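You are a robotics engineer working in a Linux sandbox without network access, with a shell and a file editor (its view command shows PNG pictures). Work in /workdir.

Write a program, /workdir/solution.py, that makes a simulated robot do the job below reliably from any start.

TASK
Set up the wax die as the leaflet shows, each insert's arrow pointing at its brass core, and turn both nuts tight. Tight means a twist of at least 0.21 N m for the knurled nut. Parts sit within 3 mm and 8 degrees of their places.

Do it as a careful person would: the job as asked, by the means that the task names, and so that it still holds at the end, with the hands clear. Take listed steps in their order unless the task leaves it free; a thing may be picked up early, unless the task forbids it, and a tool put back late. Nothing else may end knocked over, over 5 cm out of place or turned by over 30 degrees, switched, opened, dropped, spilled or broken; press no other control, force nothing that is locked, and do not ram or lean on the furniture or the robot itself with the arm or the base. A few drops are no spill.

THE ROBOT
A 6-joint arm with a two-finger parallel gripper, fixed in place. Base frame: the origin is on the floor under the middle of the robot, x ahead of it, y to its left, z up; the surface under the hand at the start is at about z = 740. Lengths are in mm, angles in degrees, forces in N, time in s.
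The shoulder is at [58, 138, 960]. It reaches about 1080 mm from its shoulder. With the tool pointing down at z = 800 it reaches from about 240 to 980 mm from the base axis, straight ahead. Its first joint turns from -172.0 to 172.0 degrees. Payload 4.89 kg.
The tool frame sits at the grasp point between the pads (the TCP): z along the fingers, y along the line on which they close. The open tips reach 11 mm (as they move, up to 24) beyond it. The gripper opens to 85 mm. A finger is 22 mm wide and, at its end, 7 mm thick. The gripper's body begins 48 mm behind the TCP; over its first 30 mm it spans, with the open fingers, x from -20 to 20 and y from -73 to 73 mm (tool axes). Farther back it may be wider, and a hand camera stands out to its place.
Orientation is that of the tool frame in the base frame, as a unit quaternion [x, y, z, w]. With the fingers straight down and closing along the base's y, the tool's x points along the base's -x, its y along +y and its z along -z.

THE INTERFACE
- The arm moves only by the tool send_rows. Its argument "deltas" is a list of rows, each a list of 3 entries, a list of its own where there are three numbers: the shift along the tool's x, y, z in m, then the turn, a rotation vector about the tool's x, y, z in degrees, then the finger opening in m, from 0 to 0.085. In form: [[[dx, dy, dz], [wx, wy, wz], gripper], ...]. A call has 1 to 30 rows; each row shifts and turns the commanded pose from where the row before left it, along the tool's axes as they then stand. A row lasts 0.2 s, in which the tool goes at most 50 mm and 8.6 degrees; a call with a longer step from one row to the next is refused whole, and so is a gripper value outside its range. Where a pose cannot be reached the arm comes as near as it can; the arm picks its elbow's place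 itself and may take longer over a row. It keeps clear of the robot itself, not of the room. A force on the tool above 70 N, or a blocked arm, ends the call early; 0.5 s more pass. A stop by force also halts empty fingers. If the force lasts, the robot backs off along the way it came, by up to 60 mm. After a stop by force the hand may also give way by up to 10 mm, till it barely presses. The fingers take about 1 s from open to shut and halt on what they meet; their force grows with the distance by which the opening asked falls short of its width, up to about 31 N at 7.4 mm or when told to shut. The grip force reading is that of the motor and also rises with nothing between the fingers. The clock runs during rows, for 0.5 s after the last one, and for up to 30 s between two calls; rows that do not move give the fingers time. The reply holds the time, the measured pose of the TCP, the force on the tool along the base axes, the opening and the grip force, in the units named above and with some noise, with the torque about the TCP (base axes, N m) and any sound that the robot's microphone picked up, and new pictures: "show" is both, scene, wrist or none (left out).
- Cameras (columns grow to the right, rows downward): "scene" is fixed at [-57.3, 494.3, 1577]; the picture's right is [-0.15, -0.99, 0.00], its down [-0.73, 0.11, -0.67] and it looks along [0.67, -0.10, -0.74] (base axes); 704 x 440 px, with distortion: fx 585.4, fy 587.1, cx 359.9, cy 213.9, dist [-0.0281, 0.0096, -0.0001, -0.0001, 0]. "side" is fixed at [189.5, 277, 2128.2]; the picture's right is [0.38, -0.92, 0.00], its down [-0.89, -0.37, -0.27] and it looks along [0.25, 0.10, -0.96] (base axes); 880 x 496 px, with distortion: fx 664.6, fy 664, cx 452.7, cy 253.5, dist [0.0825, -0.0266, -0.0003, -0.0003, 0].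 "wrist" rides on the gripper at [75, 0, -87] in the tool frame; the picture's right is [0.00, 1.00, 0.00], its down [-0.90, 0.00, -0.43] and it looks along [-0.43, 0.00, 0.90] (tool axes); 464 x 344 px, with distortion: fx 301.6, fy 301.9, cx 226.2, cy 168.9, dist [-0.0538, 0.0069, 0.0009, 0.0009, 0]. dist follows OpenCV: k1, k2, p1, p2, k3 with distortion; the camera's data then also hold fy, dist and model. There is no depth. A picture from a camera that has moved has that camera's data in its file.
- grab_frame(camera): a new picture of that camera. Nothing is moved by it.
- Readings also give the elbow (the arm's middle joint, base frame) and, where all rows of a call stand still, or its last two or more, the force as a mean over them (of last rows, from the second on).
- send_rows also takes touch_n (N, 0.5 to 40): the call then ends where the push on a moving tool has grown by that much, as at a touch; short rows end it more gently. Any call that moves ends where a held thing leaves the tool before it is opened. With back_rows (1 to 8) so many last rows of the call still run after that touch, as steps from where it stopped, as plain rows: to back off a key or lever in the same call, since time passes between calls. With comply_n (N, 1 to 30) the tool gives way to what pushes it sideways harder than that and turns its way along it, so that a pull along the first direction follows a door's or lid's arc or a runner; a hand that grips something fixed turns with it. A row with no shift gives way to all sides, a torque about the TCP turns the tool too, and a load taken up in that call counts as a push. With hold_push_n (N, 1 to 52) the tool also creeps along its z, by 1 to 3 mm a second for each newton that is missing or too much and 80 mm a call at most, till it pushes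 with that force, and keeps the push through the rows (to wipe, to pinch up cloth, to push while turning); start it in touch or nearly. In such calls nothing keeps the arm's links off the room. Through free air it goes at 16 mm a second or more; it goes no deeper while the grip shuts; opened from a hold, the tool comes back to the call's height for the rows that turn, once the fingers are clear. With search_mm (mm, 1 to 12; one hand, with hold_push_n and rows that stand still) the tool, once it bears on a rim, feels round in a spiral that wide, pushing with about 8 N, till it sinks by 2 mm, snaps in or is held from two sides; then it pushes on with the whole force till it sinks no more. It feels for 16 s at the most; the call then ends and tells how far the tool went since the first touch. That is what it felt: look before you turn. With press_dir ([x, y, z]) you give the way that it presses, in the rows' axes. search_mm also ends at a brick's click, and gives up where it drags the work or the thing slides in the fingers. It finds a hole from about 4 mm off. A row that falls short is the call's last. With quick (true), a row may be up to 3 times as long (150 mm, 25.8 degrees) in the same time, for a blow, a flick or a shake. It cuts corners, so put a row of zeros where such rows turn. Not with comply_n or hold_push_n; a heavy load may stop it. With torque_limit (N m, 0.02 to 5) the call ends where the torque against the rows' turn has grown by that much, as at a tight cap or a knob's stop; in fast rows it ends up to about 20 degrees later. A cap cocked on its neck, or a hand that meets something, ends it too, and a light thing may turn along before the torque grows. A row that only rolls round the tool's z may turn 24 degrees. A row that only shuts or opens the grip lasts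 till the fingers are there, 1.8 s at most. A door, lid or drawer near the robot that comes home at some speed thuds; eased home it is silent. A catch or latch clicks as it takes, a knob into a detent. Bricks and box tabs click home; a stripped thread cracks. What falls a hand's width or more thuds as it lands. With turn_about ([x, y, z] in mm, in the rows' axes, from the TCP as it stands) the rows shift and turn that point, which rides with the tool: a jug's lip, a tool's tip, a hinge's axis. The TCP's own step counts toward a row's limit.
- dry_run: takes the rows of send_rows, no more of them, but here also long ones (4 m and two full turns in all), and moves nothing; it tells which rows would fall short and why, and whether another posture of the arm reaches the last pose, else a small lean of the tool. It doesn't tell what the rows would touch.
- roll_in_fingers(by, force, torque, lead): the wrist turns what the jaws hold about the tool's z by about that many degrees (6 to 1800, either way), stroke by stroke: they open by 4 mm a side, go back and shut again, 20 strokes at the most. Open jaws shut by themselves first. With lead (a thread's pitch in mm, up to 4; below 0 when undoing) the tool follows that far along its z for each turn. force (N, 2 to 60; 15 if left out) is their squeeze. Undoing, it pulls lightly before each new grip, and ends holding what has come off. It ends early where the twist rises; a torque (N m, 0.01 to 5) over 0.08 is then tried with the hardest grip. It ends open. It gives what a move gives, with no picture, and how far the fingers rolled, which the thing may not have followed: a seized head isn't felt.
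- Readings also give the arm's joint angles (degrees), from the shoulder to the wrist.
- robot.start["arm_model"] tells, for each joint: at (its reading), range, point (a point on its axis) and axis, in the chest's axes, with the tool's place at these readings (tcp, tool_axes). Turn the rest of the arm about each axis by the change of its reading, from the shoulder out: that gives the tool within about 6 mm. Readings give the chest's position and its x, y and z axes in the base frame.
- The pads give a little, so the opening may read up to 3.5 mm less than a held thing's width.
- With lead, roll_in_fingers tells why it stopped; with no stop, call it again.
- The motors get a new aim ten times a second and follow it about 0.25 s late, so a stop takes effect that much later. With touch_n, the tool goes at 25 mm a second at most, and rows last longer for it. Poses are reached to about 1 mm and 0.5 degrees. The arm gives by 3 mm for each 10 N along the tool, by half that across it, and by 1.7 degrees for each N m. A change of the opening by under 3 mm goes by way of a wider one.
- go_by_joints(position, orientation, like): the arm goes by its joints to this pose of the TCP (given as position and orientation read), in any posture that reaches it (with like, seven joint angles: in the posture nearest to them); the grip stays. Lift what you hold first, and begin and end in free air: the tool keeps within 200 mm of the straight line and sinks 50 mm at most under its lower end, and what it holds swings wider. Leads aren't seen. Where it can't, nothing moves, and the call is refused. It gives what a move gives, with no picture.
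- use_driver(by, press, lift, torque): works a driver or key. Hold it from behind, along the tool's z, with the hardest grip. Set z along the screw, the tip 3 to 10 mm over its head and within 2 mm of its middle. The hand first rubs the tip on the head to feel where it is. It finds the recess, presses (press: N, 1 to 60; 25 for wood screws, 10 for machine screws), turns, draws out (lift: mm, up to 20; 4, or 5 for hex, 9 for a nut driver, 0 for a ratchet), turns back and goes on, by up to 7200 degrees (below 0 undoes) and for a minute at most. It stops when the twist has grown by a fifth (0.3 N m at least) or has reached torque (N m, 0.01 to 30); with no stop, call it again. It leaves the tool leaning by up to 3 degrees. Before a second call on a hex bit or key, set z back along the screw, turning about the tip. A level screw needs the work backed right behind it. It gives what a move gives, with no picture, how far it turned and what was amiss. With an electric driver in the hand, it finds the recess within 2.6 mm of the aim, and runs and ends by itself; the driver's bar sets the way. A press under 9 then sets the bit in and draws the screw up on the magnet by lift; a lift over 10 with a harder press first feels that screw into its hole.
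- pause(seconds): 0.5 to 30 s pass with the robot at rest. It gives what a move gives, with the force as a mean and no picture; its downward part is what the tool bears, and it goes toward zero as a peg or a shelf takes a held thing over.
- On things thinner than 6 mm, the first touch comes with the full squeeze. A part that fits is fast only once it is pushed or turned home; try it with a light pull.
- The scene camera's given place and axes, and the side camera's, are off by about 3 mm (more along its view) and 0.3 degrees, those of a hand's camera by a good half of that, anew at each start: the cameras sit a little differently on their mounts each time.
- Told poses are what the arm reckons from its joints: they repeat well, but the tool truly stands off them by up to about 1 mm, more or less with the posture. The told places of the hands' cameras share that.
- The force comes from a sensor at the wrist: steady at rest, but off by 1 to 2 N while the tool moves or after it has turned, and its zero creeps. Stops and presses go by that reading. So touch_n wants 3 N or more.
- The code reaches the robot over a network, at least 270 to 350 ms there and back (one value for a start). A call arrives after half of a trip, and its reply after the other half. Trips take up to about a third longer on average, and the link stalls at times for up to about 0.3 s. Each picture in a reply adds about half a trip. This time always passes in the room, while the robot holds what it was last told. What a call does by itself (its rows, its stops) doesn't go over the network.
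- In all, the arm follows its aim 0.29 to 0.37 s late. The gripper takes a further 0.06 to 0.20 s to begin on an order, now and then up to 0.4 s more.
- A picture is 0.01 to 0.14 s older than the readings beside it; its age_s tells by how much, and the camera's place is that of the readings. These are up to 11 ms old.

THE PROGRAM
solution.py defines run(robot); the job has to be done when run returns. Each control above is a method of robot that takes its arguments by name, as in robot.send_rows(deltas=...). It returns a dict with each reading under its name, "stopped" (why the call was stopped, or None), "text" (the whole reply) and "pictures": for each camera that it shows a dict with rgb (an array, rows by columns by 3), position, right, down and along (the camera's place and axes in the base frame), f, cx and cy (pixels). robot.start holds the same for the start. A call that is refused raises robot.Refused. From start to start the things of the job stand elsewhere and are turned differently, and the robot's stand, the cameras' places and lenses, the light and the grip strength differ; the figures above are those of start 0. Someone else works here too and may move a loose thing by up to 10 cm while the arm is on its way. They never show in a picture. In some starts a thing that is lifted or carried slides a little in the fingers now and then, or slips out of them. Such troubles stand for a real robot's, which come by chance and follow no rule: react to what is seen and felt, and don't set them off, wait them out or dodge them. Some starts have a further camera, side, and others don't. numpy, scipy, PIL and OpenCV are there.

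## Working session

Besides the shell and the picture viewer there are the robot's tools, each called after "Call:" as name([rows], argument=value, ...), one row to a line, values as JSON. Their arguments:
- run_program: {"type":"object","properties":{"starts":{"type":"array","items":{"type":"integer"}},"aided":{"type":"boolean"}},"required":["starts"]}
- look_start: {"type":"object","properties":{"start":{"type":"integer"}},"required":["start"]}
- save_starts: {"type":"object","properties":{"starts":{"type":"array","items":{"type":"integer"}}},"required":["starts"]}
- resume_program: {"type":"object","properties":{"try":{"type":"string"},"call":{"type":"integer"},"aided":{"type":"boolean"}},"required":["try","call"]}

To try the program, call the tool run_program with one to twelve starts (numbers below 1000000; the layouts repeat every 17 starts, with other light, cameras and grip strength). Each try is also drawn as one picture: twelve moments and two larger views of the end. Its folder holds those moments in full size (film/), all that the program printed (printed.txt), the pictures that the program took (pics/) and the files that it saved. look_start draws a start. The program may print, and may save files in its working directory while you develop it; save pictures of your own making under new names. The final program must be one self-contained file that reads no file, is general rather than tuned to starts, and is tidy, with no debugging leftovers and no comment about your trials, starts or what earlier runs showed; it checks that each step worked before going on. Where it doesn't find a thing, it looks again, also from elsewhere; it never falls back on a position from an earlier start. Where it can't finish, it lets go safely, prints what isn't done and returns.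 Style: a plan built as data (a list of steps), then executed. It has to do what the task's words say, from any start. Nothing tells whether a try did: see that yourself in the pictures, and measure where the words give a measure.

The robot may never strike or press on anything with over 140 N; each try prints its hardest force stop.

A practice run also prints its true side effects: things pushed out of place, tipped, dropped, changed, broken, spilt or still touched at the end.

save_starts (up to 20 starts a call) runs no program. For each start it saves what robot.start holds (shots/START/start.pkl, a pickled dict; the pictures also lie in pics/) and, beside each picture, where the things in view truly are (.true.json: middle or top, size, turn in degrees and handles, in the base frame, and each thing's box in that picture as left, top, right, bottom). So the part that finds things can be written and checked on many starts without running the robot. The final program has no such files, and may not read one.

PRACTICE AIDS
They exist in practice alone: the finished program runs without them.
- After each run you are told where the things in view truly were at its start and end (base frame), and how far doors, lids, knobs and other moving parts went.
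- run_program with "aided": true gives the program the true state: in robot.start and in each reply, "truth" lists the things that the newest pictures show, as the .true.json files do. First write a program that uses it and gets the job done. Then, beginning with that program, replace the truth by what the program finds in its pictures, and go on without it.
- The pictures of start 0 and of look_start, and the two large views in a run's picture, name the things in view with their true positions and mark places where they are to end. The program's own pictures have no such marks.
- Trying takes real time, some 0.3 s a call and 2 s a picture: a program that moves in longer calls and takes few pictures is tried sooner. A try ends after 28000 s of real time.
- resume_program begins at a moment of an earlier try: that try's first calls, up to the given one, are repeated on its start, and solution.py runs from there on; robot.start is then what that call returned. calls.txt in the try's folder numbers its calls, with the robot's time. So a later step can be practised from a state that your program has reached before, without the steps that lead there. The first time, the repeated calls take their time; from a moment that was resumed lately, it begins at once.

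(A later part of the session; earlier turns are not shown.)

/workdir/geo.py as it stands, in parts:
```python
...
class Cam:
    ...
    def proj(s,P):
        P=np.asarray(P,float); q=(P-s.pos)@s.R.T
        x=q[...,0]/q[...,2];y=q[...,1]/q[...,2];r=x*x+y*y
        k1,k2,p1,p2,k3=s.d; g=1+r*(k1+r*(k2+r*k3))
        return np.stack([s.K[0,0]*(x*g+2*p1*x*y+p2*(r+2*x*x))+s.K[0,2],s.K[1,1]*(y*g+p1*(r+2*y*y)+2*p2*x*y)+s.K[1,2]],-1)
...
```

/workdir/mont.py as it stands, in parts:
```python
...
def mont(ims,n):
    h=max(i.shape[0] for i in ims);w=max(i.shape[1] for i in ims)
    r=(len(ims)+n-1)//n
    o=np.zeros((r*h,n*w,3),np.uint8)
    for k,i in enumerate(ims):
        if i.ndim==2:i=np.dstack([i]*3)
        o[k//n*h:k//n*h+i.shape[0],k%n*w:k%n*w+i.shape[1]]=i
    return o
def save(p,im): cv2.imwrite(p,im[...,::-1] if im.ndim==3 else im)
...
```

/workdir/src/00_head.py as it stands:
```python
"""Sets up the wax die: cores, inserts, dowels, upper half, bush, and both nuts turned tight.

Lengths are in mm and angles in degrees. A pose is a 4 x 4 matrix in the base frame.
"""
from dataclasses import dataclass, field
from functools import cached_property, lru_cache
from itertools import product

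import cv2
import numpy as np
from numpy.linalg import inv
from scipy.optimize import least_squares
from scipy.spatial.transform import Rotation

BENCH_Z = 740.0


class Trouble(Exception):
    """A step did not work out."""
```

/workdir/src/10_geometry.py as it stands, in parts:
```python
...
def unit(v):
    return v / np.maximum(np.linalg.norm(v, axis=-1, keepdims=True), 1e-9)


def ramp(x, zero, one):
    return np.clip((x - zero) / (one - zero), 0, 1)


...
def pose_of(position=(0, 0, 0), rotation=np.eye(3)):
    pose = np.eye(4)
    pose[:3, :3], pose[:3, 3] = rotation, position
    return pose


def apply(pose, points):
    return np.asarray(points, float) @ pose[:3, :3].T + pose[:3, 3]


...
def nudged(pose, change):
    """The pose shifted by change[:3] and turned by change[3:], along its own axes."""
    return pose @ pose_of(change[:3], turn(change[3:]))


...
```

View /workdir/v/a.png

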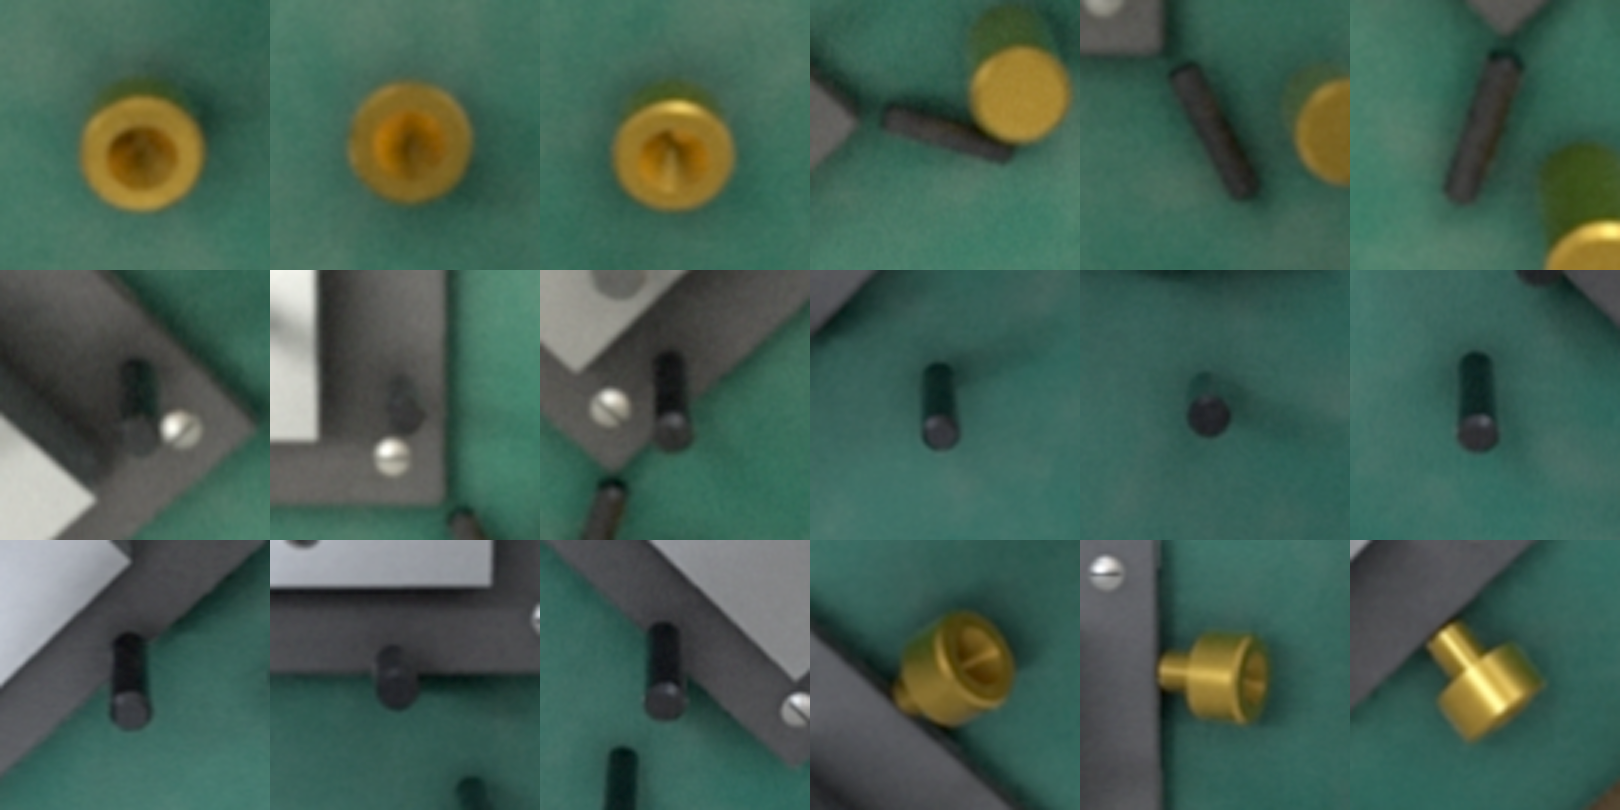

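Call:
run_program(starts=[18,19,21,22,23,26,27,28,30,32,33], aided=true)

```text
start 18: the program ran to its end; ended at 164 s after 45 calls; force stops 0; side effects: none; picture: runs/006_start18/film.png
truly, at the start (base frame, mm): ring core middle [541.0, 605.0, 757.0], turned -71.0 degrees; guide dowel middle [369.0, 302.0, 756.0], turned -3.0 degrees; head insert middle [400.0, 539.0, 756.0], turned 100.0 degrees; ring core middle [621.0, 472.0, 757.0], turned 79.0 degrees; guide dowel middle [431.0, 633.0, 756.0], turned -127.0 degrees; head insert middle [691.0, 430.0, 756.0], turned 149.0 degrees; upper die half middle [537.0, 274.0, 748.0], turned -48.0 degrees; nozzle bush middle [718.0, 392.0, 752.0], turned -65.0 degrees; knurled nut middle [723.0, -29.0, 748.0], turned 51.0 degrees; knurled nut middle [745.0, 204.0, 748.0], turned -19.0 degrees; cast ribbed ring middle [292.0, 538.0, 744.0], turned -132.0 degrees; cast oval ring middle [263.0, 593.0, 746.0], turned -86.0 degrees; cast signet ring middle [335.0, 580.0, 743.0], turned 14.0 degrees; broken ring middle [306.0, 636.0, 744.0], turned 143.0 degrees; cast oval ring middle [376.0, 620.0, 746.0], turned -123.0 degrees; broken ring middle [252.0, 664.0, 744.0], turned 148.0 degrees
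truly, at the end (base frame, mm): ring core middle [541.0, 605.0, 757.0], turned -71.0 degrees; guide dowel middle [369.0, 302.0, 756.0], turned -3.0 degrees; head insert middle [400.0, 539.0, 756.0], turned 100.0 degrees; ring core middle [621.0, 472.0, 757.0], turned 79.0 degrees; guide dowel middle [431.0, 633.0, 756.0], turned -127.0 degrees; head insert middle [691.0, 430.0, 756.0], turned 149.0 degrees; upper die half middle [537.0, 274.0, 748.0], turned -48.0 degrees; nozzle bush middle [718.0, 392.0, 752.0], turned -65.0 degrees; knurled nut middle [723.0, -29.0, 748.0], turned 51.0 degrees; knurled nut middle [745.0, 204.0, 748.0], turned -19.0 degrees; brass thumb nut middle [919.0, -276.0, 747.0], turned -45.0 degrees; spindle knob middle [979.0, -216.0, 750.0], turned -45.0 degrees; spindle collar middle [1043.0, -159.0, 745.0], turned -45.0 degrees; large counterweight middle [1084.0, -228.0, 746.0], turned -45.0 degrees
real 138.6398561000824

start 19: the program ran to its end; ended at 162 s after 45 calls; force stops 0; side effects: none; picture: runs/006_start19/film.png
truly, at the start (base frame, mm): ring core middle [601.0, 657.0, 757.0], turned 38.0 degrees; guide dowel middle [822.0, 356.0, 756.0], turned 6.0 degrees; head insert middle [585.0, 559.0, 762.0], turned 45.0 degrees; ring core middle [661.0, 559.0, 763.0], turned -45.0 degrees; guide dowel middle [720.0, 462.0, 756.0], turned 138.0 degrees; head insert middle [613.0, 449.0, 756.0], turned 52.0 degrees; upper die half middle [697.0, 152.0, 748.0], turned -142.0 degrees; nozzle bush middle [412.0, 437.0, 752.0], turned 113.0 degrees; knurled nut middle [823.0, 202.0, 748.0], turned -14.0 degrees; knurled nut middle [879.0, 246.0, 748.0], turned -17.0 degrees
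truly, at the end (base frame, mm): ring core middle [601.0, 657.0, 757.0], turned 38.0 degrees; guide dowel middle [822.0, 356.0, 756.0], turned 6.0 degrees; head insert middle [585.0, 559.0, 762.0], turned 45.0 degrees; ring core middle [661.0, 559.0, 763.0], turned -45.0 degrees; guide dowel middle [720.0, 462.0, 756.0], turned 138.0 degrees; head insert middle [613.0, 449.0, 756.0], turned 52.0 degrees; upper die half middle [697.0, 152.0, 748.0], turned -142.0 degrees; nozzle bush middle [412.0, 437.0, 752.0], turned 113.0 degrees; knurled nut middle [823.0, 202.0, 748.0], turned -14.0 degrees; knurled nut middle [879.0, 246.0, 748.0], turned -17.0 degrees; leaflet middle [948.0, 460.0, 873.0], turned -42.0 degrees; parts block middle [587.0, 523.0, 749.0], turned -45.0 degrees
err [0.4 1.  1.1] [23.2, 10.9, 0.0, 98.5, 98.4, 94.0, -21.1]
err [-1.2 -0.7 -1.3] [-1.3, 62.3, 0.0, 19.2, 88.8, 96.4, -45.7]
err [1.7 0.9 0.9] [18.2, 39.9, 0.0, 66.8, 107.0, 90.1, -26.5]
err [ 0.5  1.2 -0.9] [15.6, 58.0, 0.0, 49.2, 107.0, 89.9, 15.3]
err [ 0.7 -0.9  1. ] [1.4, 31.0, 0.0, 95.7, 126.6, 90.4, 1.2]
real 136.98694610595703

start 21: the program ran to its end; ended at 158 s after 45 calls; force stops 0; side effects: none; picture: runs/006_start21/film.png
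truly, at the start (base frame, mm): ring core middle [629.0, 676.0, 757.0], turned -93.0 degrees; guide dowel middle [734.0, 611.0, 756.0], turned -162.0 degrees; head insert middle [496.0, 627.0, 762.0], turned 41.0 degrees; ring core middle [722.0, 542.0, 757.0], turned -127.0 degrees; guide dowel middle [558.0, 762.0, 756.0], turned -38.0 degrees; head insert middle [624.0, 535.0, 764.0], turned -14.0 degrees; upper die half middle [626.0, 257.0, 748.0], turned 110.0 degrees; nozzle bush middle [646.0, 441.0, 760.0], turned 170.0 degrees; knurled nut middle [964.0, 274.0, 748.0], turned -173.0 degrees; knurled nut middle [864.0, 356.0, 748.0], turned 95.0 degrees; cast ribbed ring middle [363.0, 679.0, 744.0], turned -132.0 degrees; cast oval ring middle [334.0, 734.0, 746.0], turned -86.0 degrees; broken ring middle [322.0, 805.0, 744.0], turned 148.0 degrees; cast signet ring middle [405.0, 722.0, 743.0], turned 14.0 degrees; broken ring middle [376.0, 778.0, 744.0], turned 143.0 degrees; cast ribbed ring middle [360.0, 845.0, 744.0], turned 179.0 degrees
truly, at the end (base frame, mm): ring core middle [629.0, 676.0, 757.0], turned -93.0 degrees; guide dowel middle [734.0, 611.0, 756.0], turned -162.0 degrees; head insert middle [496.0, 627.0, 762.0], turned 41.0 degrees; ring core middle [722.0, 542.0, 757.0], turned -127.0 degrees; guide dowel middle [558.0, 762.0, 756.0], turned -38.0 degrees; head insert middle [624.0, 535.0, 764.0], turned -14.0 degrees; upper die half middle [626.0, 257.0, 748.0], turned 110.0 degrees; nozzle bush middle [646.0, 441.0, 760.0], turned 170.0 degrees; knurled nut middle [964.0, 274.0, 748.0], turned -173.0 degrees; knurled nut middle [864.0, 356.0, 748.0], turned 95.0 degrees; parts block middle [496.0, 591.0, 749.0], turned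 -49.0 degrees
err [-1.3 -1.5 -1. ] [59.0, 24.6, 0.0, 80.3, 93.3, 87.0, 13.7]
err [-1.1  1.4  1.2] [54.6, 51.3, 0.0, 37.7, 85.1, 87.2, 9.0]
err [ 0.9 -0.1 -1.5] [37.1, 57.7, 0.0, 23.8, 69.4, 91.4, -7.7]
err [-1.3  0.  -1.6] [48.4, 71.5, 0.0, 19.7, 91.1, 90.1, 48.3]
real 141.6791636943817

start 22: the program ran to its end; ended at 158 s after 45 calls; force stops 0; side effects: none; picture: runs/006_start22/film.png
truly, at the start (base frame, mm): ring core middle [450.0, 759.0, 757.0], turned 87.0 degrees; guide dowel middle [514.0, 350.0, 756.0], turned -147.0 degrees; head insert middle [529.0, 429.0, 756.0], turned -119.0 degrees; ring core middle [613.0, 601.0, 757.0], turned -86.0 degrees; guide dowel middle [543.0, 524.0, 764.0], turned 86.0 degrees; head insert middle [643.0, 579.0, 756.0], turned 23.0 degrees; upper die half middle [827.0, 212.0, 748.0], turned 43.0 degrees; nozzle bush middle [429.0, 403.0, 752.0], turned -61.0 degrees; knurled nut middle [636.0, 309.0, 748.0], turned -163.0 degrees; knurled nut middle [885.0, 361.0, 748.0], turned -159.0 degrees; cast ribbed ring middle [292.0, 679.0, 744.0], turned -132.0 degrees; parts block middle [481.0, 630.0, 749.0], turned -45.0 degrees; cast signet ring middle [334.0, 722.0, 743.0], turned 14.0 degrees; cast oval ring middle [263.0, 734.0, 746.0], turned -86.0 degrees
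truly, at the end (base frame, mm): ring core middle [450.0, 759.0, 757.0], turned 87.0 degrees; guide dowel middle [514.0, 350.0, 756.0], turned -147.0 degrees; head insert middle [529.0, 429.0, 756.0], turned -119.0 degrees; ring core middle [613.0, 601.0, 757.0], turned -86.0 degrees; guide dowel middle [543.0, 524.0, 764.0], turned 86.0 degrees; head insert middle [643.0, 579.0, 756.0], turned 23.0 degrees; upper die half middle [827.0, 212.0, 748.0], turned 43.0 degrees; nozzle bush middle [429.0, 403.0, 752.0], turned -61.0 degrees; knurled nut middle [636.0, 309.0, 748.0], turned -163.0 degrees; knurled nut middle [885.0, 361.0, 748.0], turned -159.0 degrees; spindle collar middle [1043.0, -17.0, 745.0], turned -45.0 degrees; spindle knob middle [979.0, -74.0, 750.0], turned -45.0 degrees; brass thumb nut middle [919.0, -134.0, 747.0], turned -45.0 degrees; large counterweight middle [1084.0, -87.0, 746.0], turned -45.0 degrees; small counterweight middle [1019.0, -152.0, 746.0], turned -45.0 degrees; leaflet middle [807.0, 642.0, 873.0], turned -47.0 degrees
real 138.49897050857544

start 23: the program ran to its end; ended at 162 s after 45 calls; force stops 0; side effects: none; picture: runs/006_start23/film.png
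truly, at the start (base frame, mm): ring core middle [633.0, 635.0, 763.0], turned -43.0 degrees; guide dowel middle [699.0, 370.0, 756.0], turned 177.0 degrees; head insert middle [687.0, 675.0, 756.0], turned 173.0 degrees; ring core middle [760.0, 506.0, 757.0], turned 90.0 degrees; guide dowel middle [670.0, 740.0, 756.0], turned 163.0 degrees; head insert middle [620.0, 452.0, 756.0], turned -139.0 degrees; upper die half middle [959.0, 169.0, 748.0], turned -144.0 degrees; nozzle bush middle [716.0, 263.0, 752.0], turned 179.0 degrees; knurled nut middle [860.0, 196.0, 748.0], turned 27.0 degrees; knurled nut middle [915.0, 305.0, 748.0], turned 66.0 degrees; cast ribbed ring middle [433.0, 608.0, 744.0], turned -132.0 degrees; cast oval ring middle [404.0, 664.0, 746.0], turned -86.0 degrees; broken ring middle [393.0, 734.0, 744.0], turned 148.0 degrees
truly, at the end (base frame, mm): ring core middle [633.0, 635.0, 763.0], turned -43.0 degrees; guide dowel middle [699.0, 370.0, 756.0], turned 177.0 degrees; head insert middle [687.0, 675.0, 756.0], turned 173.0 degrees; ring core middle [760.0, 506.0, 757.0], turned 90.0 degrees; guide dowel middle [670.0, 740.0, 756.0], turned 163.0 degrees; head insert middle [620.0, 452.0, 756.0], turned -139.0 degrees; upper die half middle [959.0, 169.0, 748.0], turned -144.0 degrees; nozzle bush middle [716.0, 263.0, 752.0], turned 179.0 degrees; knurled nut middle [860.0, 196.0, 748.0], turned 27.0 degrees; knurled nut middle [915.0, 305.0, 748.0], turned 66.0 degrees; spindle collar middle [1184.0, -88.0, 745.0], turned -45.0 degrees; spindle knob middle [1121.0, -145.0, 750.0], turned -45.0 degrees; leaflet middle [973.0, 531.0, 873.0], turned -43.0 degrees; brass thumb nut middle [1061.0, -205.0, 747.0], turned -45.0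 degrees; large counterweight middle [1225.0, -158.0, 746.0], turned -45.0 degrees; small counterweight middle [1160.0, -223.0, 746.0], turned -45.0 degrees
err [ 0.8  0.4 -1.9] [20.1, 46.3, 0.0, 56.0, 102.3, 90.2, -24.8]
real 137.75185990333557

start 26: the program ran to its end; ended at 164 s after 45 calls; force stops 0; side effects: none; picture: runs/006_start26/film.png
truly, at the start (base frame, mm): ring core middle [537.0, 602.0, 757.0], turned -140.0 degrees; guide dowel middle [496.0, 420.0, 756.0], turned -129.0 degrees; head insert middle [469.0, 578.0, 756.0], turned -172.0 degrees; ring core middle [661.0, 560.0, 763.0], turned -45.0 degrees; guide dowel middle [590.0, 657.0, 756.0], turned -33.0 degrees; head insert middle [623.0, 521.0, 762.0], turned 45.0 degrees; upper die half middle [544.0, 251.0, 748.0], turned -17.0 degrees; nozzle bush middle [622.0, 600.0, 758.0], turned 111.0 degrees; knurled nut middle [777.0, 155.0, 748.0], turned -22.0 degrees; knurled nut middle [879.0, 358.0, 748.0], turned 19.0 degrees; cast ribbed ring middle [398.0, 573.0, 744.0], turned -132.0 degrees; cast oval ring middle [369.0, 628.0, 746.0], turned -86.0 degrees; cast signet ring middle [440.0, 616.0, 743.0], turned 14.0 degrees; broken ring middle [412.0, 672.0, 744.0], turned 143.0 degrees; broken ring middle [357.0, 699.0, 744.0], turned 148.0 degrees
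truly, at the end (base frame, mm): ring core middle [537.0, 602.0, 757.0], turned -140.0 degrees; guide dowel middle [496.0, 420.0, 756.0], turned -129.0 degrees; head insert middle [469.0, 578.0, 756.0], turned -172.0 degrees; ring core middle [661.0, 560.0, 763.0], turned -45.0 degrees; guide dowel middle [590.0, 657.0, 756.0], turned -33.0 degrees; head insert middle [623.0, 521.0, 762.0], turned 45.0 degrees; upper die half middle [544.0, 251.0, 748.0], turned -17.0 degrees; nozzle bush middle [622.0, 600.0, 758.0], turned 111.0 degrees; knurled nut middle [777.0, 155.0, 748.0], turned -22.0 degrees; knurled nut middle [879.0, 358.0, 748.0], turned 19.0 degrees; parts block middle [587.0, 523.0, 749.0], turned -45.0 degrees; leaflet middle [873.0, 577.0, 873.0], turned -47.0 degrees
err [-0.4 -1.6 -0.2] [-12.7, 49.6, 0.0, 40.1, 83.0, 100.0, -56.8]
err [ 1.   1.3 -0.3] [18.1, 38.7, 0.0, 69.1, 107.9, 89.9, -26.7]
err [-1.3 -0.4 -2.2] [41.7, 57.7, 0.0, 50.0, 107.5, 90.3, 41.6]
err [ 0.1 -2.4 -0.3] [12.8, 18.9, 0.0, 115.4, 134.3, 90.1, 12.4]
real 137.83106970787048

start 27: the program ran to its end; ended at 166 s after 45 calls; force stops 0; side effects: none; picture: runs/006_start27/film.png
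truly, at the start (base frame, mm): ring core middle [799.0, 694.0, 757.0], turned -37.0 degrees; guide dowel middle [648.0, 425.0, 756.0], turned -34.0 degrees; head insert middle [555.0, 582.0, 756.0], turned 68.0 degrees; ring core middle [794.0, 524.0, 757.0], turned 124.0 degrees; guide dowel middle [747.0, 215.0, 756.0], turned 42.0 degrees; head insert middle [803.0, 455.0, 756.0], turned 52.0 degrees; upper die half middle [618.0, 277.0, 748.0], turned -126.0 degrees; nozzle bush middle [843.0, 436.0, 752.0], turned -59.0 degrees; knurled nut middle [785.0, 25.0, 748.0], turned 143.0 degrees; knurled nut middle [1058.0, 122.0, 748.0], turned 153.0 degrees; cast ribbed ring middle [468.0, 573.0, 744.0], turned -132.0 degrees; cast oval ring middle [439.0, 628.0, 746.0], turned -86.0 degrees; broken ring middle [428.0, 699.0, 744.0], turned 148.0 degrees; cast signet ring middle [511.0, 616.0, 743.0], turned 14.0 degrees; broken ring middle [482.0, 672.0, 744.0], turned 143.0 degrees
truly, at the end (base frame, mm): ring core middle [799.0, 694.0, 757.0], turned -37.0 degrees; guide dowel middle [648.0, 425.0, 756.0], turned -34.0 degrees; head insert middle [555.0, 582.0, 756.0], turned 68.0 degrees; ring core middle [794.0, 524.0, 757.0], turned 124.0 degrees; guide dowel middle [747.0, 215.0, 756.0], turned 42.0 degrees; head insert middle [803.0, 455.0, 756.0], turned 52.0 degrees; upper die half middle [618.0, 277.0, 748.0], turned -126.0 degrees; nozzle bush middle [843.0, 436.0, 752.0], turned -59.0 degrees; knurled nut middle [785.0, 25.0, 748.0], turned 143.0 degrees; knurled nut middle [1058.0, 122.0, 748.0], turned 153.0 degrees; brass thumb nut middle [1096.0, -240.0, 747.0], turned -45.0 degrees; spindle knob middle [1156.0, -180.0, 750.0], turned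 -45.0 degrees
err [-1.1 -1.1 -0.2] [-12.4, 50.9, 0.0, 40.3, 92.5, 99.0, -57.0]
err [0.3 1.3 0.9] [20.2, 17.9, 0.0, 89.6, 96.3, 95.0, -24.3]
real 146.62205028533936

start 28: the program ran to its end; ended at 163 s after 45 calls; force stops 0; side effects: none; picture: runs/006_start28/film.png
truly, at the start (base frame, mm): ring core middle [509.0, 564.0, 763.0], turned -43.0 degrees; guide dowel middle [559.0, 722.0, 756.0], turned 16.0 degrees; head insert middle [472.0, 525.0, 762.0], turned 47.0 degrees; ring core middle [651.0, 481.0, 757.0], turned -43.0 degrees; guide dowel middle [718.0, 270.0, 764.0], turned 15.0 degrees; head insert middle [580.0, 435.0, 764.0], turned 19.0 degrees; upper die half middle [696.0, 129.0, 748.0], turned 26.0 degrees; nozzle bush middle [711.0, 385.0, 752.0], turned 175.0 degrees; knurled nut middle [792.0, 63.0, 748.0], turned 173.0 degrees; knurled nut middle [894.0, 143.0, 748.0], turned 164.0 degrees
truly, at the end (base frame, mm): ring core middle [509.0, 564.0, 763.0], turned -43.0 degrees; guide dowel middle [559.0, 722.0, 756.0], turned 16.0 degrees; head insert middle [472.0, 525.0, 762.0], turned 47.0 degrees; ring core middle [651.0, 481.0, 757.0], turned -43.0 degrees; guide dowel middle [718.0, 270.0, 764.0], turned 15.0 degrees; head insert middle [580.0, 435.0, 764.0], turned 19.0 degrees; upper die half middle [696.0, 129.0, 748.0], turned 26.0 degrees; nozzle bush middle [711.0, 385.0, 752.0], turned 175.0 degrees; knurled nut middle [792.0, 63.0, 748.0], turned 173.0 degrees; knurled nut middle [894.0, 143.0, 748.0], turned 164.0 degrees; spindle knob middle [1015.0, -180.0, 750.0], turned -45.0 degrees; spindle collar middle [1078.0, -123.0, 745.0], turned -45.0 degrees; brass thumb nut middle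 [955.0, -240.0, 747.0], turned -45.0 degrees; leaflet middle [862.0, 469.0, 873.0], turned -45.0 degrees; small counterweight middle [1054.0, -258.0, 746.0], turned -45.0 degrees; large counterweight middle [1119.0, -193.0, 746.0], turned -45.0 degrees
err [0.3 0.4 1.9] [26.3, 2.6, 0.0, 107.8, 99.1, 93.5, -18.4]
err [-0.1  0.6  1.6] [14.0, 46.0, 0.0, 45.4, 81.5, 96.3, -30.5]
real 142.10657215118408

start 30: the program ran to its end; ended at 161 s after 45 calls; force stops 0; side effects: none; picture: runs/006_start30/film.png
truly, at the start (base frame, mm): ring core middle [623.0, 668.0, 763.0], turned -45.0 degrees; guide dowel middle [740.0, 610.0, 756.0], turned -15.0 degrees; head insert middle [503.0, 645.0, 756.0], turned 144.0 degrees; ring core middle [745.0, 547.0, 757.0], turned 70.0 degrees; guide dowel middle [526.0, 461.0, 756.0], turned 71.0 degrees; head insert middle [608.0, 338.0, 756.0], turned 122.0 degrees; upper die half middle [850.0, 462.0, 748.0], turned 142.0 degrees; nozzle bush middle [557.0, 695.0, 752.0], turned -97.0 degrees; knurled nut middle [818.0, 226.0, 748.0], turned -132.0 degrees; knurled nut middle [984.0, 298.0, 748.0], turned -119.0 degrees
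truly, at the end (base frame, mm): ring core middle [623.0, 668.0, 763.0], turned -45.0 degrees; guide dowel middle [740.0, 610.0, 756.0], turned -15.0 degrees; head insert middle [503.0, 645.0, 756.0], turned 144.0 degrees; ring core middle [745.0, 547.0, 757.0], turned 70.0 degrees; guide dowel middle [526.0, 461.0, 756.0], turned 71.0 degrees; head insert middle [608.0, 338.0, 756.0], turned 122.0 degrees; upper die half middle [850.0, 462.0, 748.0], turned 142.0 degrees; nozzle bush middle [557.0, 695.0, 752.0], turned -97.0 degrees; knurled nut middle [818.0, 226.0, 748.0], turned -132.0 degrees; knurled nut middle [984.0, 298.0, 748.0], turned -119.0 degrees; leaflet middle [903.0, 626.0, 873.0], turned -45.0 degrees; spindle knob middle [1085.0, -109.0, 750.0], turned -45.0 degrees; spindle collar middle [1149.0, -53.0, 745.0], turned -45.0 degrees; parts block middle [587.0, 594.0, 749.0], turned -45.0 degrees; brass thumb nut middle [1025.0, -169.0, 747.0], turned -45.0 degrees
err [-0.1  0.3 -1.6] [51.5, 47.6, 0.0, 44.9, 88.1, 87.3, 6.0]
err [ 0.3  1.  -1.2] [23.0, 43.7, 0.0, 60.6, 104.4, 90.3, -21.7]
real 141.55800890922546

start 32: the program ran to its end; ended at 162 s after 45 calls; force stops 0; side effects: none; picture: runs/006_start32/film.png
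truly, at the start (base frame, mm): ring core middle [781.0, 665.0, 757.0], turned 110.0 degrees; guide dowel middle [476.0, 666.0, 756.0], turned 148.0 degrees; head insert middle [727.0, 759.0, 756.0], turned 41.0 degrees; ring core middle [724.0, 608.0, 757.0], turned 101.0 degrees; guide dowel middle [525.0, 446.0, 756.0], turned 164.0 degrees; head insert middle [639.0, 624.0, 762.0], turned 45.0 degrees; upper die half middle [598.0, 387.0, 748.0], turned -116.0 degrees; nozzle bush middle [839.0, 452.0, 760.0], turned 51.0 degrees; knurled nut middle [893.0, 307.0, 748.0], turned -91.0 degrees; knurled nut middle [925.0, 262.0, 748.0], turned -165.0 degrees; cast oval ring middle [404.0, 734.0, 746.0], turned -86.0 degrees; cast ribbed ring middle [433.0, 679.0, 744.0], turned -132.0 degrees; broken ring middle [393.0, 805.0, 744.0], turned 148.0 degrees; broken ring middle [447.0, 778.0, 744.0], turned 143.0 degrees
truly, at the end (base frame, mm): ring core middle [781.0, 665.0, 757.0], turned 110.0 degrees; guide dowel middle [476.0, 666.0, 756.0], turned 148.0 degrees; head insert middle [727.0, 759.0, 756.0], turned 41.0 degrees; ring core middle [724.0, 608.0, 757.0], turned 101.0 degrees; guide dowel middle [525.0, 446.0, 756.0], turned 164.0 degrees; head insert middle [639.0, 624.0, 762.0], turned 45.0 degrees; upper die half middle [598.0, 387.0, 748.0], turned -116.0 degrees; nozzle bush middle [839.0, 452.0, 760.0], turned 51.0 degrees; knurled nut middle [893.0, 307.0, 748.0], turned -91.0 degrees; knurled nut middle [925.0, 262.0, 748.0], turned -165.0 degrees; leaflet middle [1020.0, 547.0, 873.0], turned -42.0 degrees; spindle collar middle [1184.0, -18.0, 745.0], turned -45.0 degrees; spindle knob middle [1121.0, -74.0, 750.0], turned -45.0 degrees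; brass thumb nut middle [1061.0, -134.0, 747.0], turned -45.0 degrees
real 141.89369535446167

start 33: the program ran to its end; ended at 159 s after 45 calls; force stops 0; side effects: none; picture: runs/006_start33/film.png
truly, at the start (base frame, mm): ring core middle [729.0, 691.0, 757.0], turned 40.0 degrees; guide dowel middle [477.0, 531.0, 756.0], turned 38.0 degrees; head insert middle [579.0, 615.0, 756.0], turned -140.0 degrees; ring core middle [699.0, 540.0, 763.0], turned -43.0 degrees; guide dowel middle [749.0, 462.0, 756.0], turned 142.0 degrees; head insert middle [662.0, 501.0, 762.0], turned 47.0 degrees; upper die half middle [907.0, 207.0, 748.0], turned 38.0 degrees; nozzle bush middle [822.0, 245.0, 760.0], turned 41.0 degrees; knurled nut middle [946.0, 38.0, 748.0], turned -83.0 degrees; knurled nut middle [1021.0, 213.0, 748.0], turned -149.0 degrees; parts block middle [625.0, 502.0, 749.0], turned -43.0 degrees; cast ribbed ring middle [433.0, 538.0, 744.0], turned -132.0 degrees; cast signet ring middle [476.0, 580.0, 743.0], turned 14.0 degrees
truly, at the end (base frame, mm): ring core middle [729.0, 691.0, 757.0], turned 40.0 degrees; guide dowel middle [477.0, 531.0, 756.0], turned 38.0 degrees; head insert middle [579.0, 615.0, 756.0], turned -140.0 degrees; ring core middle [699.0, 540.0, 763.0], turned -43.0 degrees; guide dowel middle [749.0, 462.0, 756.0], turned 142.0 degrees; head insert middle [662.0, 501.0, 762.0], turned 47.0 degrees; upper die half middle [907.0, 207.0, 748.0], turned 38.0 degrees; nozzle bush middle [822.0, 245.0, 760.0], turned 41.0 degrees; knurled nut middle [946.0, 38.0, 748.0], turned -83.0 degrees; knurled nut middle [1021.0, 213.0, 748.0], turned -149.0 degrees; spindle knob middle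 [1121.0, -216.0, 750.0], turned -45.0 degrees; spindle collar middle [1184.0, -159.0, 745.0], turned -45.0 degrees; brass thumb nut middle [1061.0, -276.0, 747.0], turned -45.0 degrees; large counterweight middle [1225.0, -228.0, 746.0], turned -45.0 degrees; small counterweight middle [1160.0, -293.0, 746.0], turned -45.0 degrees; large counterweight middle [1095.0, -359.0, 746.0], turned -45.0 degrees
err [-0.9 -0.2 -1.7] [37.9, 70.6, 0.0, 21.5, 100.1, 89.2, 37.9]
real 141.384281873703
```

```bash
cd /workdir; mkdir -p data; for d in runs/005_* runs/006_*; do cp $d/data.pkl data/${d##*start}.pkl; done; python3 -c "
from geo import *; from mont import *
import glob
rows={}
for f in sorted(glob.glob('data/*.pkl')):
  D=pickle.load(open(f,'rb'))
  for i,(t,V) in enumerate(D['parts']):
    k=t['name'].split()[-1]
    for r in ([V[i%3]] if k!='bush' else V[:2]):
      c=Cam(r['pictures']['wrist']);u=c.proj(t['centre'])
      rows.setdefault(k,[]).append(cv2.resize(cv2.getRectSubPix(c.rgb,(84,84),tuple(u)),None,fx=1.5,fy=1.5,interpolation=cv2.INTER_CUBIC))
save('v/a.png',mont(sum([rows[k] for k in ['core','bush','insert','dowel','nut']],[]),13))
"
```

```text
(no output)
```

View /workdir/v/a.png

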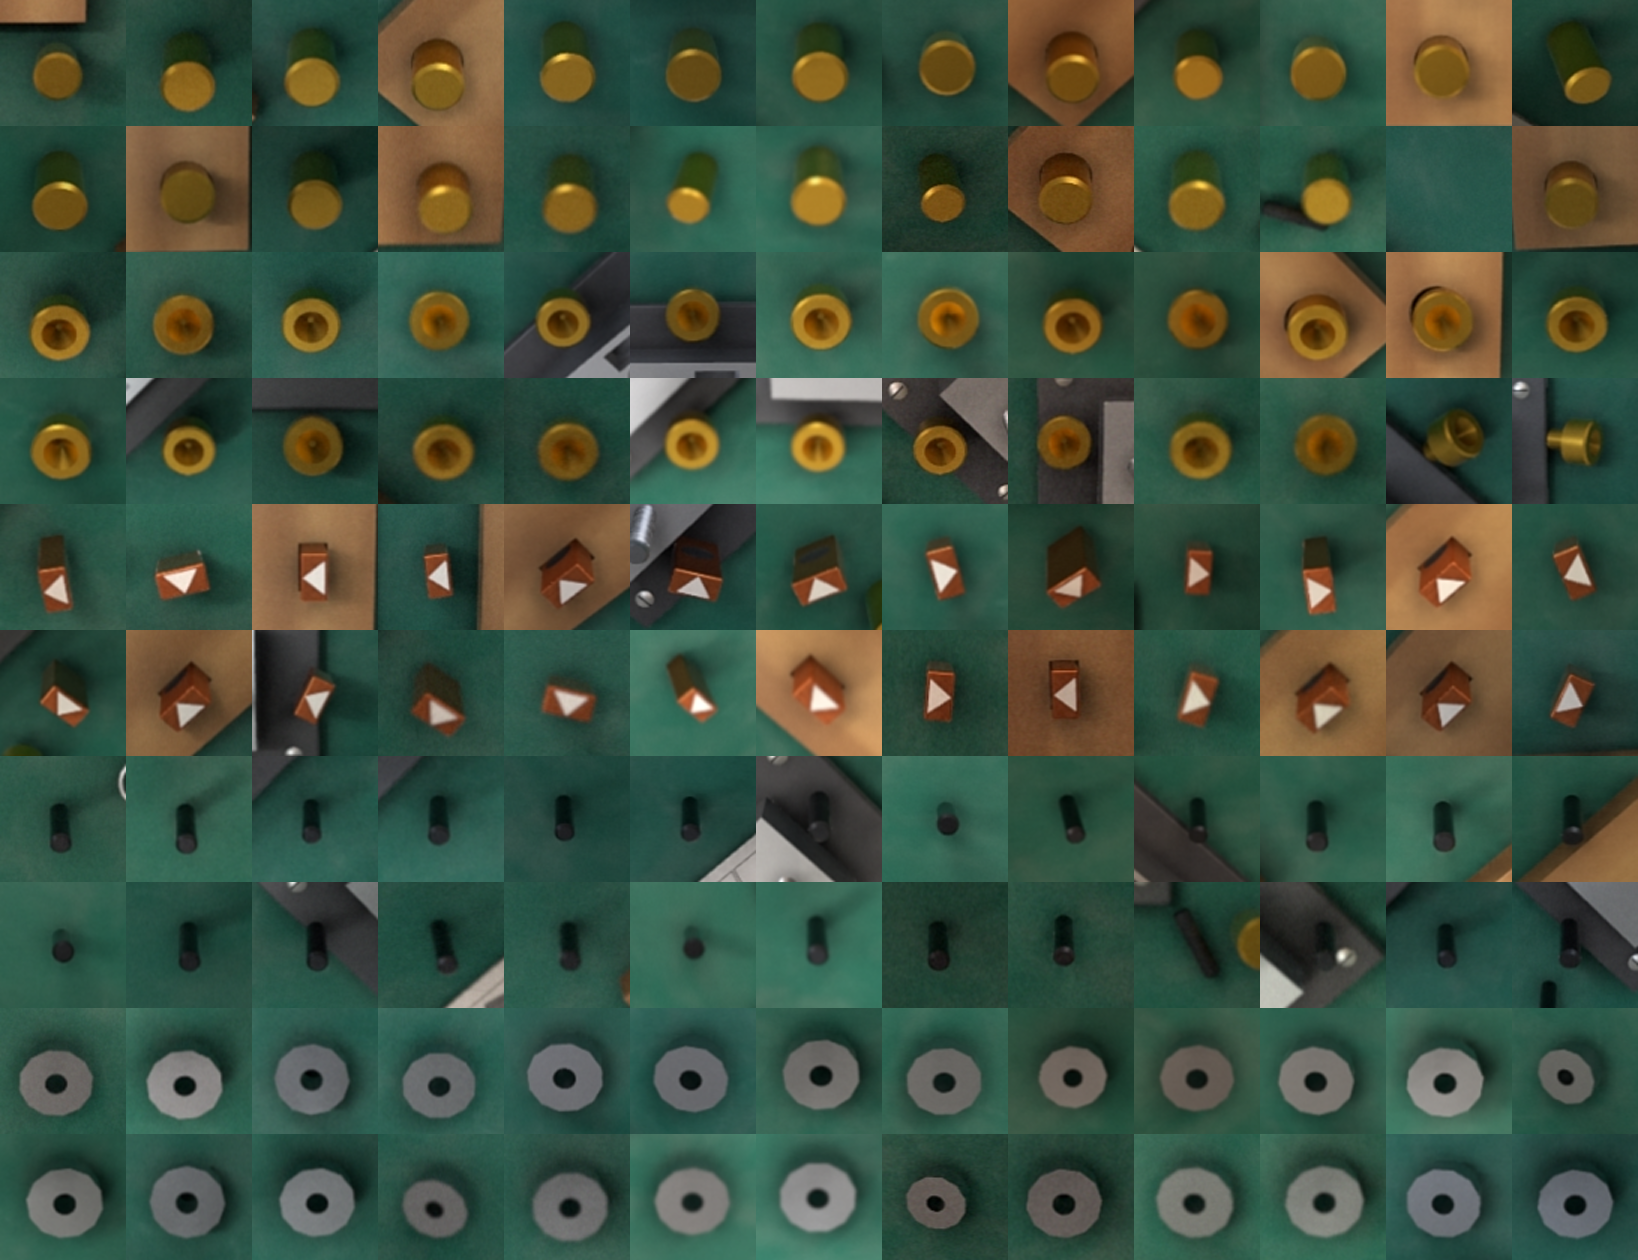

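```bash
cd /workdir; cat > t3.py <<'E'
exec(open('src/00_head.py').read()+open('src/10_geometry.py').read())
import pickle,glob,sys
from geo import Cam
np.set_printoptions(suppress=True,precision=2,linewidth=200)
class V:
    def __init__(s,r):
        p=r['pictures']['wrist']; s.c=Cam(p); s.told=pose_of(s.c.pos,s.c.R.T); s.im=cv2.GaussianBlur(p['rgb'].astype(np.float32),(0,0),0.7)
        s.tool=pose_of(r['position'],Rotation.from_quat(r['orientation']).as_matrix())
    def proj(s,P,m):
        T=nudged(s.told,m); s.c.pos=T[:3,3]; s.c.R=T[:3,:3].T; return s.c.proj(P)
def circ(x,y,d,n=16):
    a=np.arange(n)*2*np.pi/n; return np.c_[x+d/2*np.cos(a),y+d/2*np.sin(a),0*a,-np.sin(a),np.cos(a),0*a]
def rect(x,y,L,W,n,k):
    o=[]
    for s in(-1,1):
        o+=[[x+t*(L/2-1.5),y+s*W/2,0,1,0,0] for t in np.linspace(-1,1,n)]+[[x+s*L/2,y+t*(W/2-1.5),0,0,1,0] for t in np.linspace(-1,1,k)]
    return np.array(o)
def model(g):
    return np.vstack([rect(0,0,g[0],g[1],30,12)]+[e for s in(-1,1) for e in(circ(s*g[2],0,g[3]),rect(s*g[4],s*g[5],g[6],g[7],5,3),circ(-s*g[8],s*g[9],g[10],12))])
def hits(v,P,T,m,reach):
    uv=v.proj(P,m);t=unit(v.proj(P+.1*T,m)-uv);n=np.c_[t[:,1],-t[:,0]]
    o=np.arange(-reach-1,reach+1.1,.5); q=(uv[:,None]+n[:,None]*o[:,None]).astype(np.float32)
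    pr=cv2.remap(v.im,q[...,0],q[...,1],cv2.INTER_CUBIC,borderMode=cv2.BORDER_REPLICATE)
    g=np.linalg.norm(pr[:,4:]-pr[:,:-4],axis=2);o=o[2:-2]
    pk=(g[:,1:-1]>=g[:,:-2])&(g[:,1:-1]>=g[:,2:])
    sc=g[:,1:-1]*pk*np.exp(-.5*(o[1:-1]/reach)**2);k=sc.argmax(1)+1;i=np.arange(len(k))
    a,b,c=g[i,k-1],g[i,k],g[i,k+1]; d=o[k]+.25*(c-a)/np.maximum(2*b-a-c,1e-6)
    w=ramp(sc.max(1),6,20)*(uv[:,0]>4)*(uv[:,0]<459)*(uv[:,1]>4)*(uv[:,1]<339)*~((uv[:,1]>208)&(abs(uv[:,0]-228)>92))
    return uv+n*np.clip(d,-reach,reach)[:,None],n,w
G=[]
for f in sorted(glob.glob('data/*.pkl')):
    D=pickle.load(open(f,'rb')); vs=[V(r) for r in D['calib']]
    g0=np.array([164,54,25,24,25,18,18.6,10.6,47,16,8.6]); x=np.r_[np.zeros(12),g0]
    for reach,free in [(24,0),(16,0),(12,0),(8,0),(5,0),(3,0),(3,1),(2,1)]:
        use=vs if reach<10 else [vs[0],vs[1],vs[-1]]
        E=model(x[12:]);P=nudged(D['die'],x[:6]);H=[hits(v,apply(P,E[:,:3]),E[:,3:]@P[:3,:3].T,x[6:12],reach) for v in use]
        def res(x,pv=False):
            Q=apply(nudged(D['die'],x[:6]),model(x[12:])[:,:3])
            r=[((v.proj(Q,x[6:12])-u)*n).sum(1)*w for v,(u,n,w) in zip(use,H)]
            if pv: return r
            return np.r_[np.concatenate(r),x[:12]/[50,50,.1,.1,.1,10,1,1,1,.15,.15,.15]*(.3 if reach<10 else 5),(x[12:]-g0)*(.1 if free else 100)]
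        x=least_squares(res,x,loss='cauchy',f_scale=reach/6,max_nfev=10).x
    M=np.mean([inv(v.tool)@nudged(v.told,x[6:12]) for v in vs],0)
    per=[]
    Q=model(x[12:])[:,:3];P=nudged(D['die'],x[:6])
    for v,(u,n,w) in zip(vs,H):
        per.append(least_squares(lambda y:((v.proj(apply(nudged(P,np.r_[y[:3],0,0,y[3]]),Q),x[6:12])-u)*n).sum(1)*w,np.zeros(4),loss='cauchy',f_scale=.3).x)
    print(f[5:],x[:6],x[6:12],M[:3,3],'res',np.median(abs(np.concatenate([r[w>.5] for r,(_,_,w) in zip(res(x,1),H)]))).round(2),abs(np.array(per)).max(0));G.append(x[12:])
print(np.median(G,0),np.std(G,0))
E
python3 t3.py
```

```text
18.pkl [ 1.5  -1.22  0.    0.11 -0.03 -0.12] [ 1.22 -1.35 -2.05  0.06  0.09  0.04] [ 77.05   1.24 -89.01] res 0.12 [0.16 0.16 0.18 0.02]
19.pkl [-1.64 -4.36  0.01 -0.05  0.01 -0.04] [ 1.69 -2.1  -2.72 -0.3   0.16  0.03] [ 78.13   1.85 -89.12] res 0.14 [0.28 0.18 0.36 0.02]
21.pkl [-4.86 -0.99  0.   -0.24  0.03 -0.39] [ 1.   -0.86  1.93 -0.06  0.03  0.37] [ 75.05   0.99 -85.54] res 0.13 [0.23 0.2  0.48 0.04]
22.pkl [11.34 -5.9   0.    0.12 -0.05 -9.27] [12.61  1.21  2.25 -0.09 -3.97  8.33] [ 73.16  12.84 -86.17] res 0.12 [0.2  0.07 0.29 0.03]
23.pkl [ 5.22  0.46  0.    0.12  0.03 -1.21] [ 0.5   0.96 -2.26  0.18 -0.31  1.19] [ 75.16   0.42 -90.07] res 0.14 [0.18 0.14 0.32 0.05]
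26.pkl [ 3.93  4.2   0.01 -0.03 -0.01  3.96] [-5.35 -1.63  0.15 -0.24  1.88 -3.51] [ 76.48  -5.59 -86.69] res 0.12 [0.15 0.18 0.25 0.03]
27.pkl [-4.51  4.58 -0.01  0.08  0.11 -0.24] [ 0.6   0.87  0.27 -0.05  0.01  0.11] [ 73.98   0.65 -87.84] res 0.13 [0.19 0.14 0.33 0.03]
28.pkl [ 0.19  3.68 -0.01  0.01  0.01 -0.11] [ 0.39  0.74 -1.26 -0.09  0.07 -0.02] [ 74.75   0.56 -89.01] res 0.14 [0.22 0.12 0.27 0.07]
30.pkl [-0.64  7.78  0.    0.01 -0.08 -0.  ] [ 0.4   0.58 -3.26  0.12  0.09  0.02] [ 75.87   0.42 -90.69] res 0.17 [0.18 0.24 0.48 0.03]
32.pkl [-0.9  -0.86  0.01 -0.07 -0.15  0.11] [ 1.41  1.22 -0.17 -0.13  0.08  0.  ] [ 74.19   1.58 -88.24] res 0.17 [0.18 0.21 0.56 0.08]
33.pkl [ 2.79  4.53  0.01  0.07 -0.02 -0.18] [ 1.72  0.92 -0.19 -0.18 -0.02 -0.02] [ 74.26   1.57 -88.22] res 0.12 [0.18 0.1  0.25 0.02]
7.pkl [-0.91 -5.22 -0.   -0.03 -0.01 -0.05] [-0.18  1.57  2.36  0.06 -0.08  0.03] [ 72.57  -0.1  -86.23] res 0.15 [0.22 0.11 0.25 0.05]
8.pkl [-3.69  4.85 -0.   -0.18 -0.11  0.01] [ 0.32 -0.1  -2.52 -0.27  0.1  -0.04] [ 76.08   0.28 -89.85] res 0.13 [0.11 0.18 0.29 0.06]
[164.53  54.42  25.08  24.12  25.01  18.25  18.41  10.38  47.08  16.02   8.15] [0.57 0.24 0.07 0.13 0.07 0.06 0.11 0.11 0.15 0.05 0.17]
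```

```bash
cd /workdir; python3 - <<'E'
s=open('t3.py').read()
s=s[:s.index('G=[]')]
s=s.replace("T=nudged(s.told,m); s.c.pos=T[:3,3]; s.c.R=T[:3,:3].T; return s.c.proj(P)","T=nudged(s.told,m[:6]); s.c.pos=T[:3,3]; s.c.R=T[:3,:3].T; c=s.c.K[:2,2];d=s.c.proj(P)-c; return c+m[7:9]+d*(1+m[6]/100+m[9]/100*(d*d).sum(-1,keepdims=True)/9e4)")
s+='''
A=[]
for LENS in (1e-3,1):
 A=[]
 for f in sorted(glob.glob('data/*.pkl')):
    D=pickle.load(open(f,'rb')); vs=[V(r) for r in D['calib']+D['survey'][5:7]]
    g0=np.array([164,54,25,24.5,25,18.25,18.8,10.8,47,16,8.6]); gb=np.array([1,1,0,-1,0,0,-1,-1,0,0,-1]); x=np.zeros(17);x[16]=.4
    for reach in [24,16,12,8,5,3,3,2]:
        use=vs if reach<10 else [vs[0],vs[1],vs[6],vs[7],vs[8]]
        E=model(g0+gb*x[16]);P=nudged(D['die'],x[:6]);H=[hits(v,apply(P,E[:,:3]),E[:,3:]@P[:3,:3].T,x[6:16],reach) for v in use]
        def res(x,pv=False):
            r=[((v.proj(apply(nudged(D['die'],x[:6]),model(g0+gb*x[16]*(v.told[2,3]-770)/200)[:,:3]),x[6:16])-u)*n).sum(1)*w for v,(u,n,w) in zip(use,H)]
            if pv: return r
            return np.r_[np.concatenate(r),x[:16]/[50,50,.1,.1,.1,10,1,1,1,.15,.15,.15,LENS,2*LENS,2*LENS,LENS]*(.3 if reach<10 else 5)]
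        x=least_squares(res,x,loss='soft_l1',f_scale=reach/10,max_nfev=6).x
    per=[];P=nudged(D['die'],x[:6])
    for v,(u,n,w) in zip(vs,H):
        Q=model(g0+gb*x[16]*(v.told[2,3]-770)/200)[:,:3]
        per.append(least_squares(lambda y:((v.proj(apply(nudged(P,np.r_[y[:3],0,0,y[3]]),Q),x[6:16])-u)*n).sum(1)*w,np.zeros(4),loss='cauchy',f_scale=.3).x)
    M=np.mean([inv(v.tool)@nudged(v.told,x[6:12]) for v in vs],0)
    if LENS==1: print(f[5:],x[3:6],x[6:],M[:3,3])
    A.append(per)
 print(np.c_[np.mean(A,0),np.std(A,0)])
'''
open('t4.py','w').write(s)
E
python3 t4.py
```

```text
[[-0.01  0.03 -0.14  0.01  0.11  0.11  0.17  0.02]
 [-0.06  0.07 -0.32  0.01  0.14  0.11  0.17  0.02]
 [-0.   -0.04  0.    0.    0.1   0.06  0.1   0.01]
 [ 0.01 -0.04  0.1  -0.01  0.1   0.1   0.15  0.01]
 [-0.   -0.01 -0.01 -0.02  0.11  0.06  0.17  0.01]
 [ 0.02  0.05  0.06  0.02  0.1   0.11  0.14  0.03]
 [ 0.04 -0.02 -0.09 -0.02  0.14  0.11  0.14  0.01]
 [ 0.17  0.02 -0.5   0.    0.17  0.04  0.17  0.03]
 [-0.13  0.01 -0.18  0.02  0.16  0.05  0.24  0.04]]
18.pkl [ 0.08 -0.03  0.02] [ 0.96 -0.52 -2.51  0.03  0.1  -0.09 -0.16 -0.41  0.34 -0.1   0.41] [ 76.41   0.83 -89.76]
19.pkl [-0.13 -0.02  0.05] [ 1.59 -2.02 -2.22 -0.44 -0.04 -0.07 -0.12 -1.25  0.91 -0.02  0.37] [ 77.75   1.97 -88.71]
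21.pkl [-0.28  0.03  0.01] [ 0.59 -1.16  1.42  0.25  0.12 -0.01 -0.13 -0.3  -2.19 -0.01  0.34] [ 75.73   0.75 -85.84]
22.pkl [ 0.06 -0.07  0.09] [ 0.65 -0.01  1.63  0.11 -0.22 -0.12  0.17 -1.39 -1.25 -0.32  0.42] [ 74.57   1.15 -86.19]
23.pkl [0.06 0.03 0.07] [-1.1   0.97 -1.77  0.22  0.11  0.03 -0.07 -0.58 -0.21 -0.03  0.46] [ 75.1   -1.36 -89.6 ]
26.pkl [-0.13 -0.02 -0.07] [ 0.11 -1.61 -0.41 -0.22  0.06  0.12  0.46 -0.33  0.16 -0.29  0.35] [ 76.67  -0.34 -87.22]
27.pkl [0.03 0.09 0.05] [ 0.26  0.94  0.77 -0.05 -0.01 -0.15  0.01 -0.73  0.17  0.06  0.36] [ 73.49   0.42 -87.45]
28.pkl [-0.03  0.01  0.03] [ 0.37  0.51 -1.2   0.22  0.   -0.16 -0.13 -0.46 -2.01 -0.2   0.44] [ 74.85   0.6  -88.88]
30.pkl [ 0.   -0.09  0.09] [ 0.42  0.75 -1.34  0.05 -0.03 -0.07 -0.32 -0.64  0.69 -0.04  0.74] [ 74.8    0.54 -89.07]
32.pkl [-0.14 -0.1   0.02] [ 1.39  1.26 -0.37  0.18  0.2   0.1   0.12  0.64 -1.59 -0.27  0.74] [ 74.32   1.8  -88.43]
33.pkl [-0.    0.    0.06] [ 1.36  0.94 -0.22 -0.04  0.1  -0.22  0.09 -0.01 -0.63 -0.16  0.28] [ 74.27   0.93 -88.27]
7.pkl [-0.06 -0.    0.04] [-0.26  2.16  1.55  0.13 -0.2  -0.06  0.03 -0.82 -0.33 -0.05  0.65] [ 72.25  -0.26 -87.19]
8.pkl [-0.2  -0.1   0.08] [ 0.11  0.42 -4.54 -0.11  0.1  -0.09  0.23 -0.36 -1.13 -0.06  0.33] [ 76.3   -0.04 -91.92]
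[[-0.02  0.05 -0.14 -0.    0.11  0.09  0.14  0.02]
 [-0.03  0.04 -0.26  0.02  0.13  0.09  0.18  0.02]
 [ 0.01 -0.04 -0.03  0.01  0.1   0.06  0.08  0.01]
 [ 0.03 -0.02  0.06 -0.01  0.09  0.09  0.14  0.01]
 [-0.01 -0.02 -0.04 -0.01  0.09  0.06  0.15  0.02]
 [-0.    0.03  0.01  0.02  0.09  0.09  0.12  0.03]
 [ 0.02  0.01 -0.04 -0.01  0.13  0.1   0.22  0.01]
 [ 0.04 -0.   -0.08 -0.01  0.21  0.05  0.32  0.03]
 [-0.16  0.02 -0.23  0.01  0.19  0.08  0.38  0.04]]
```

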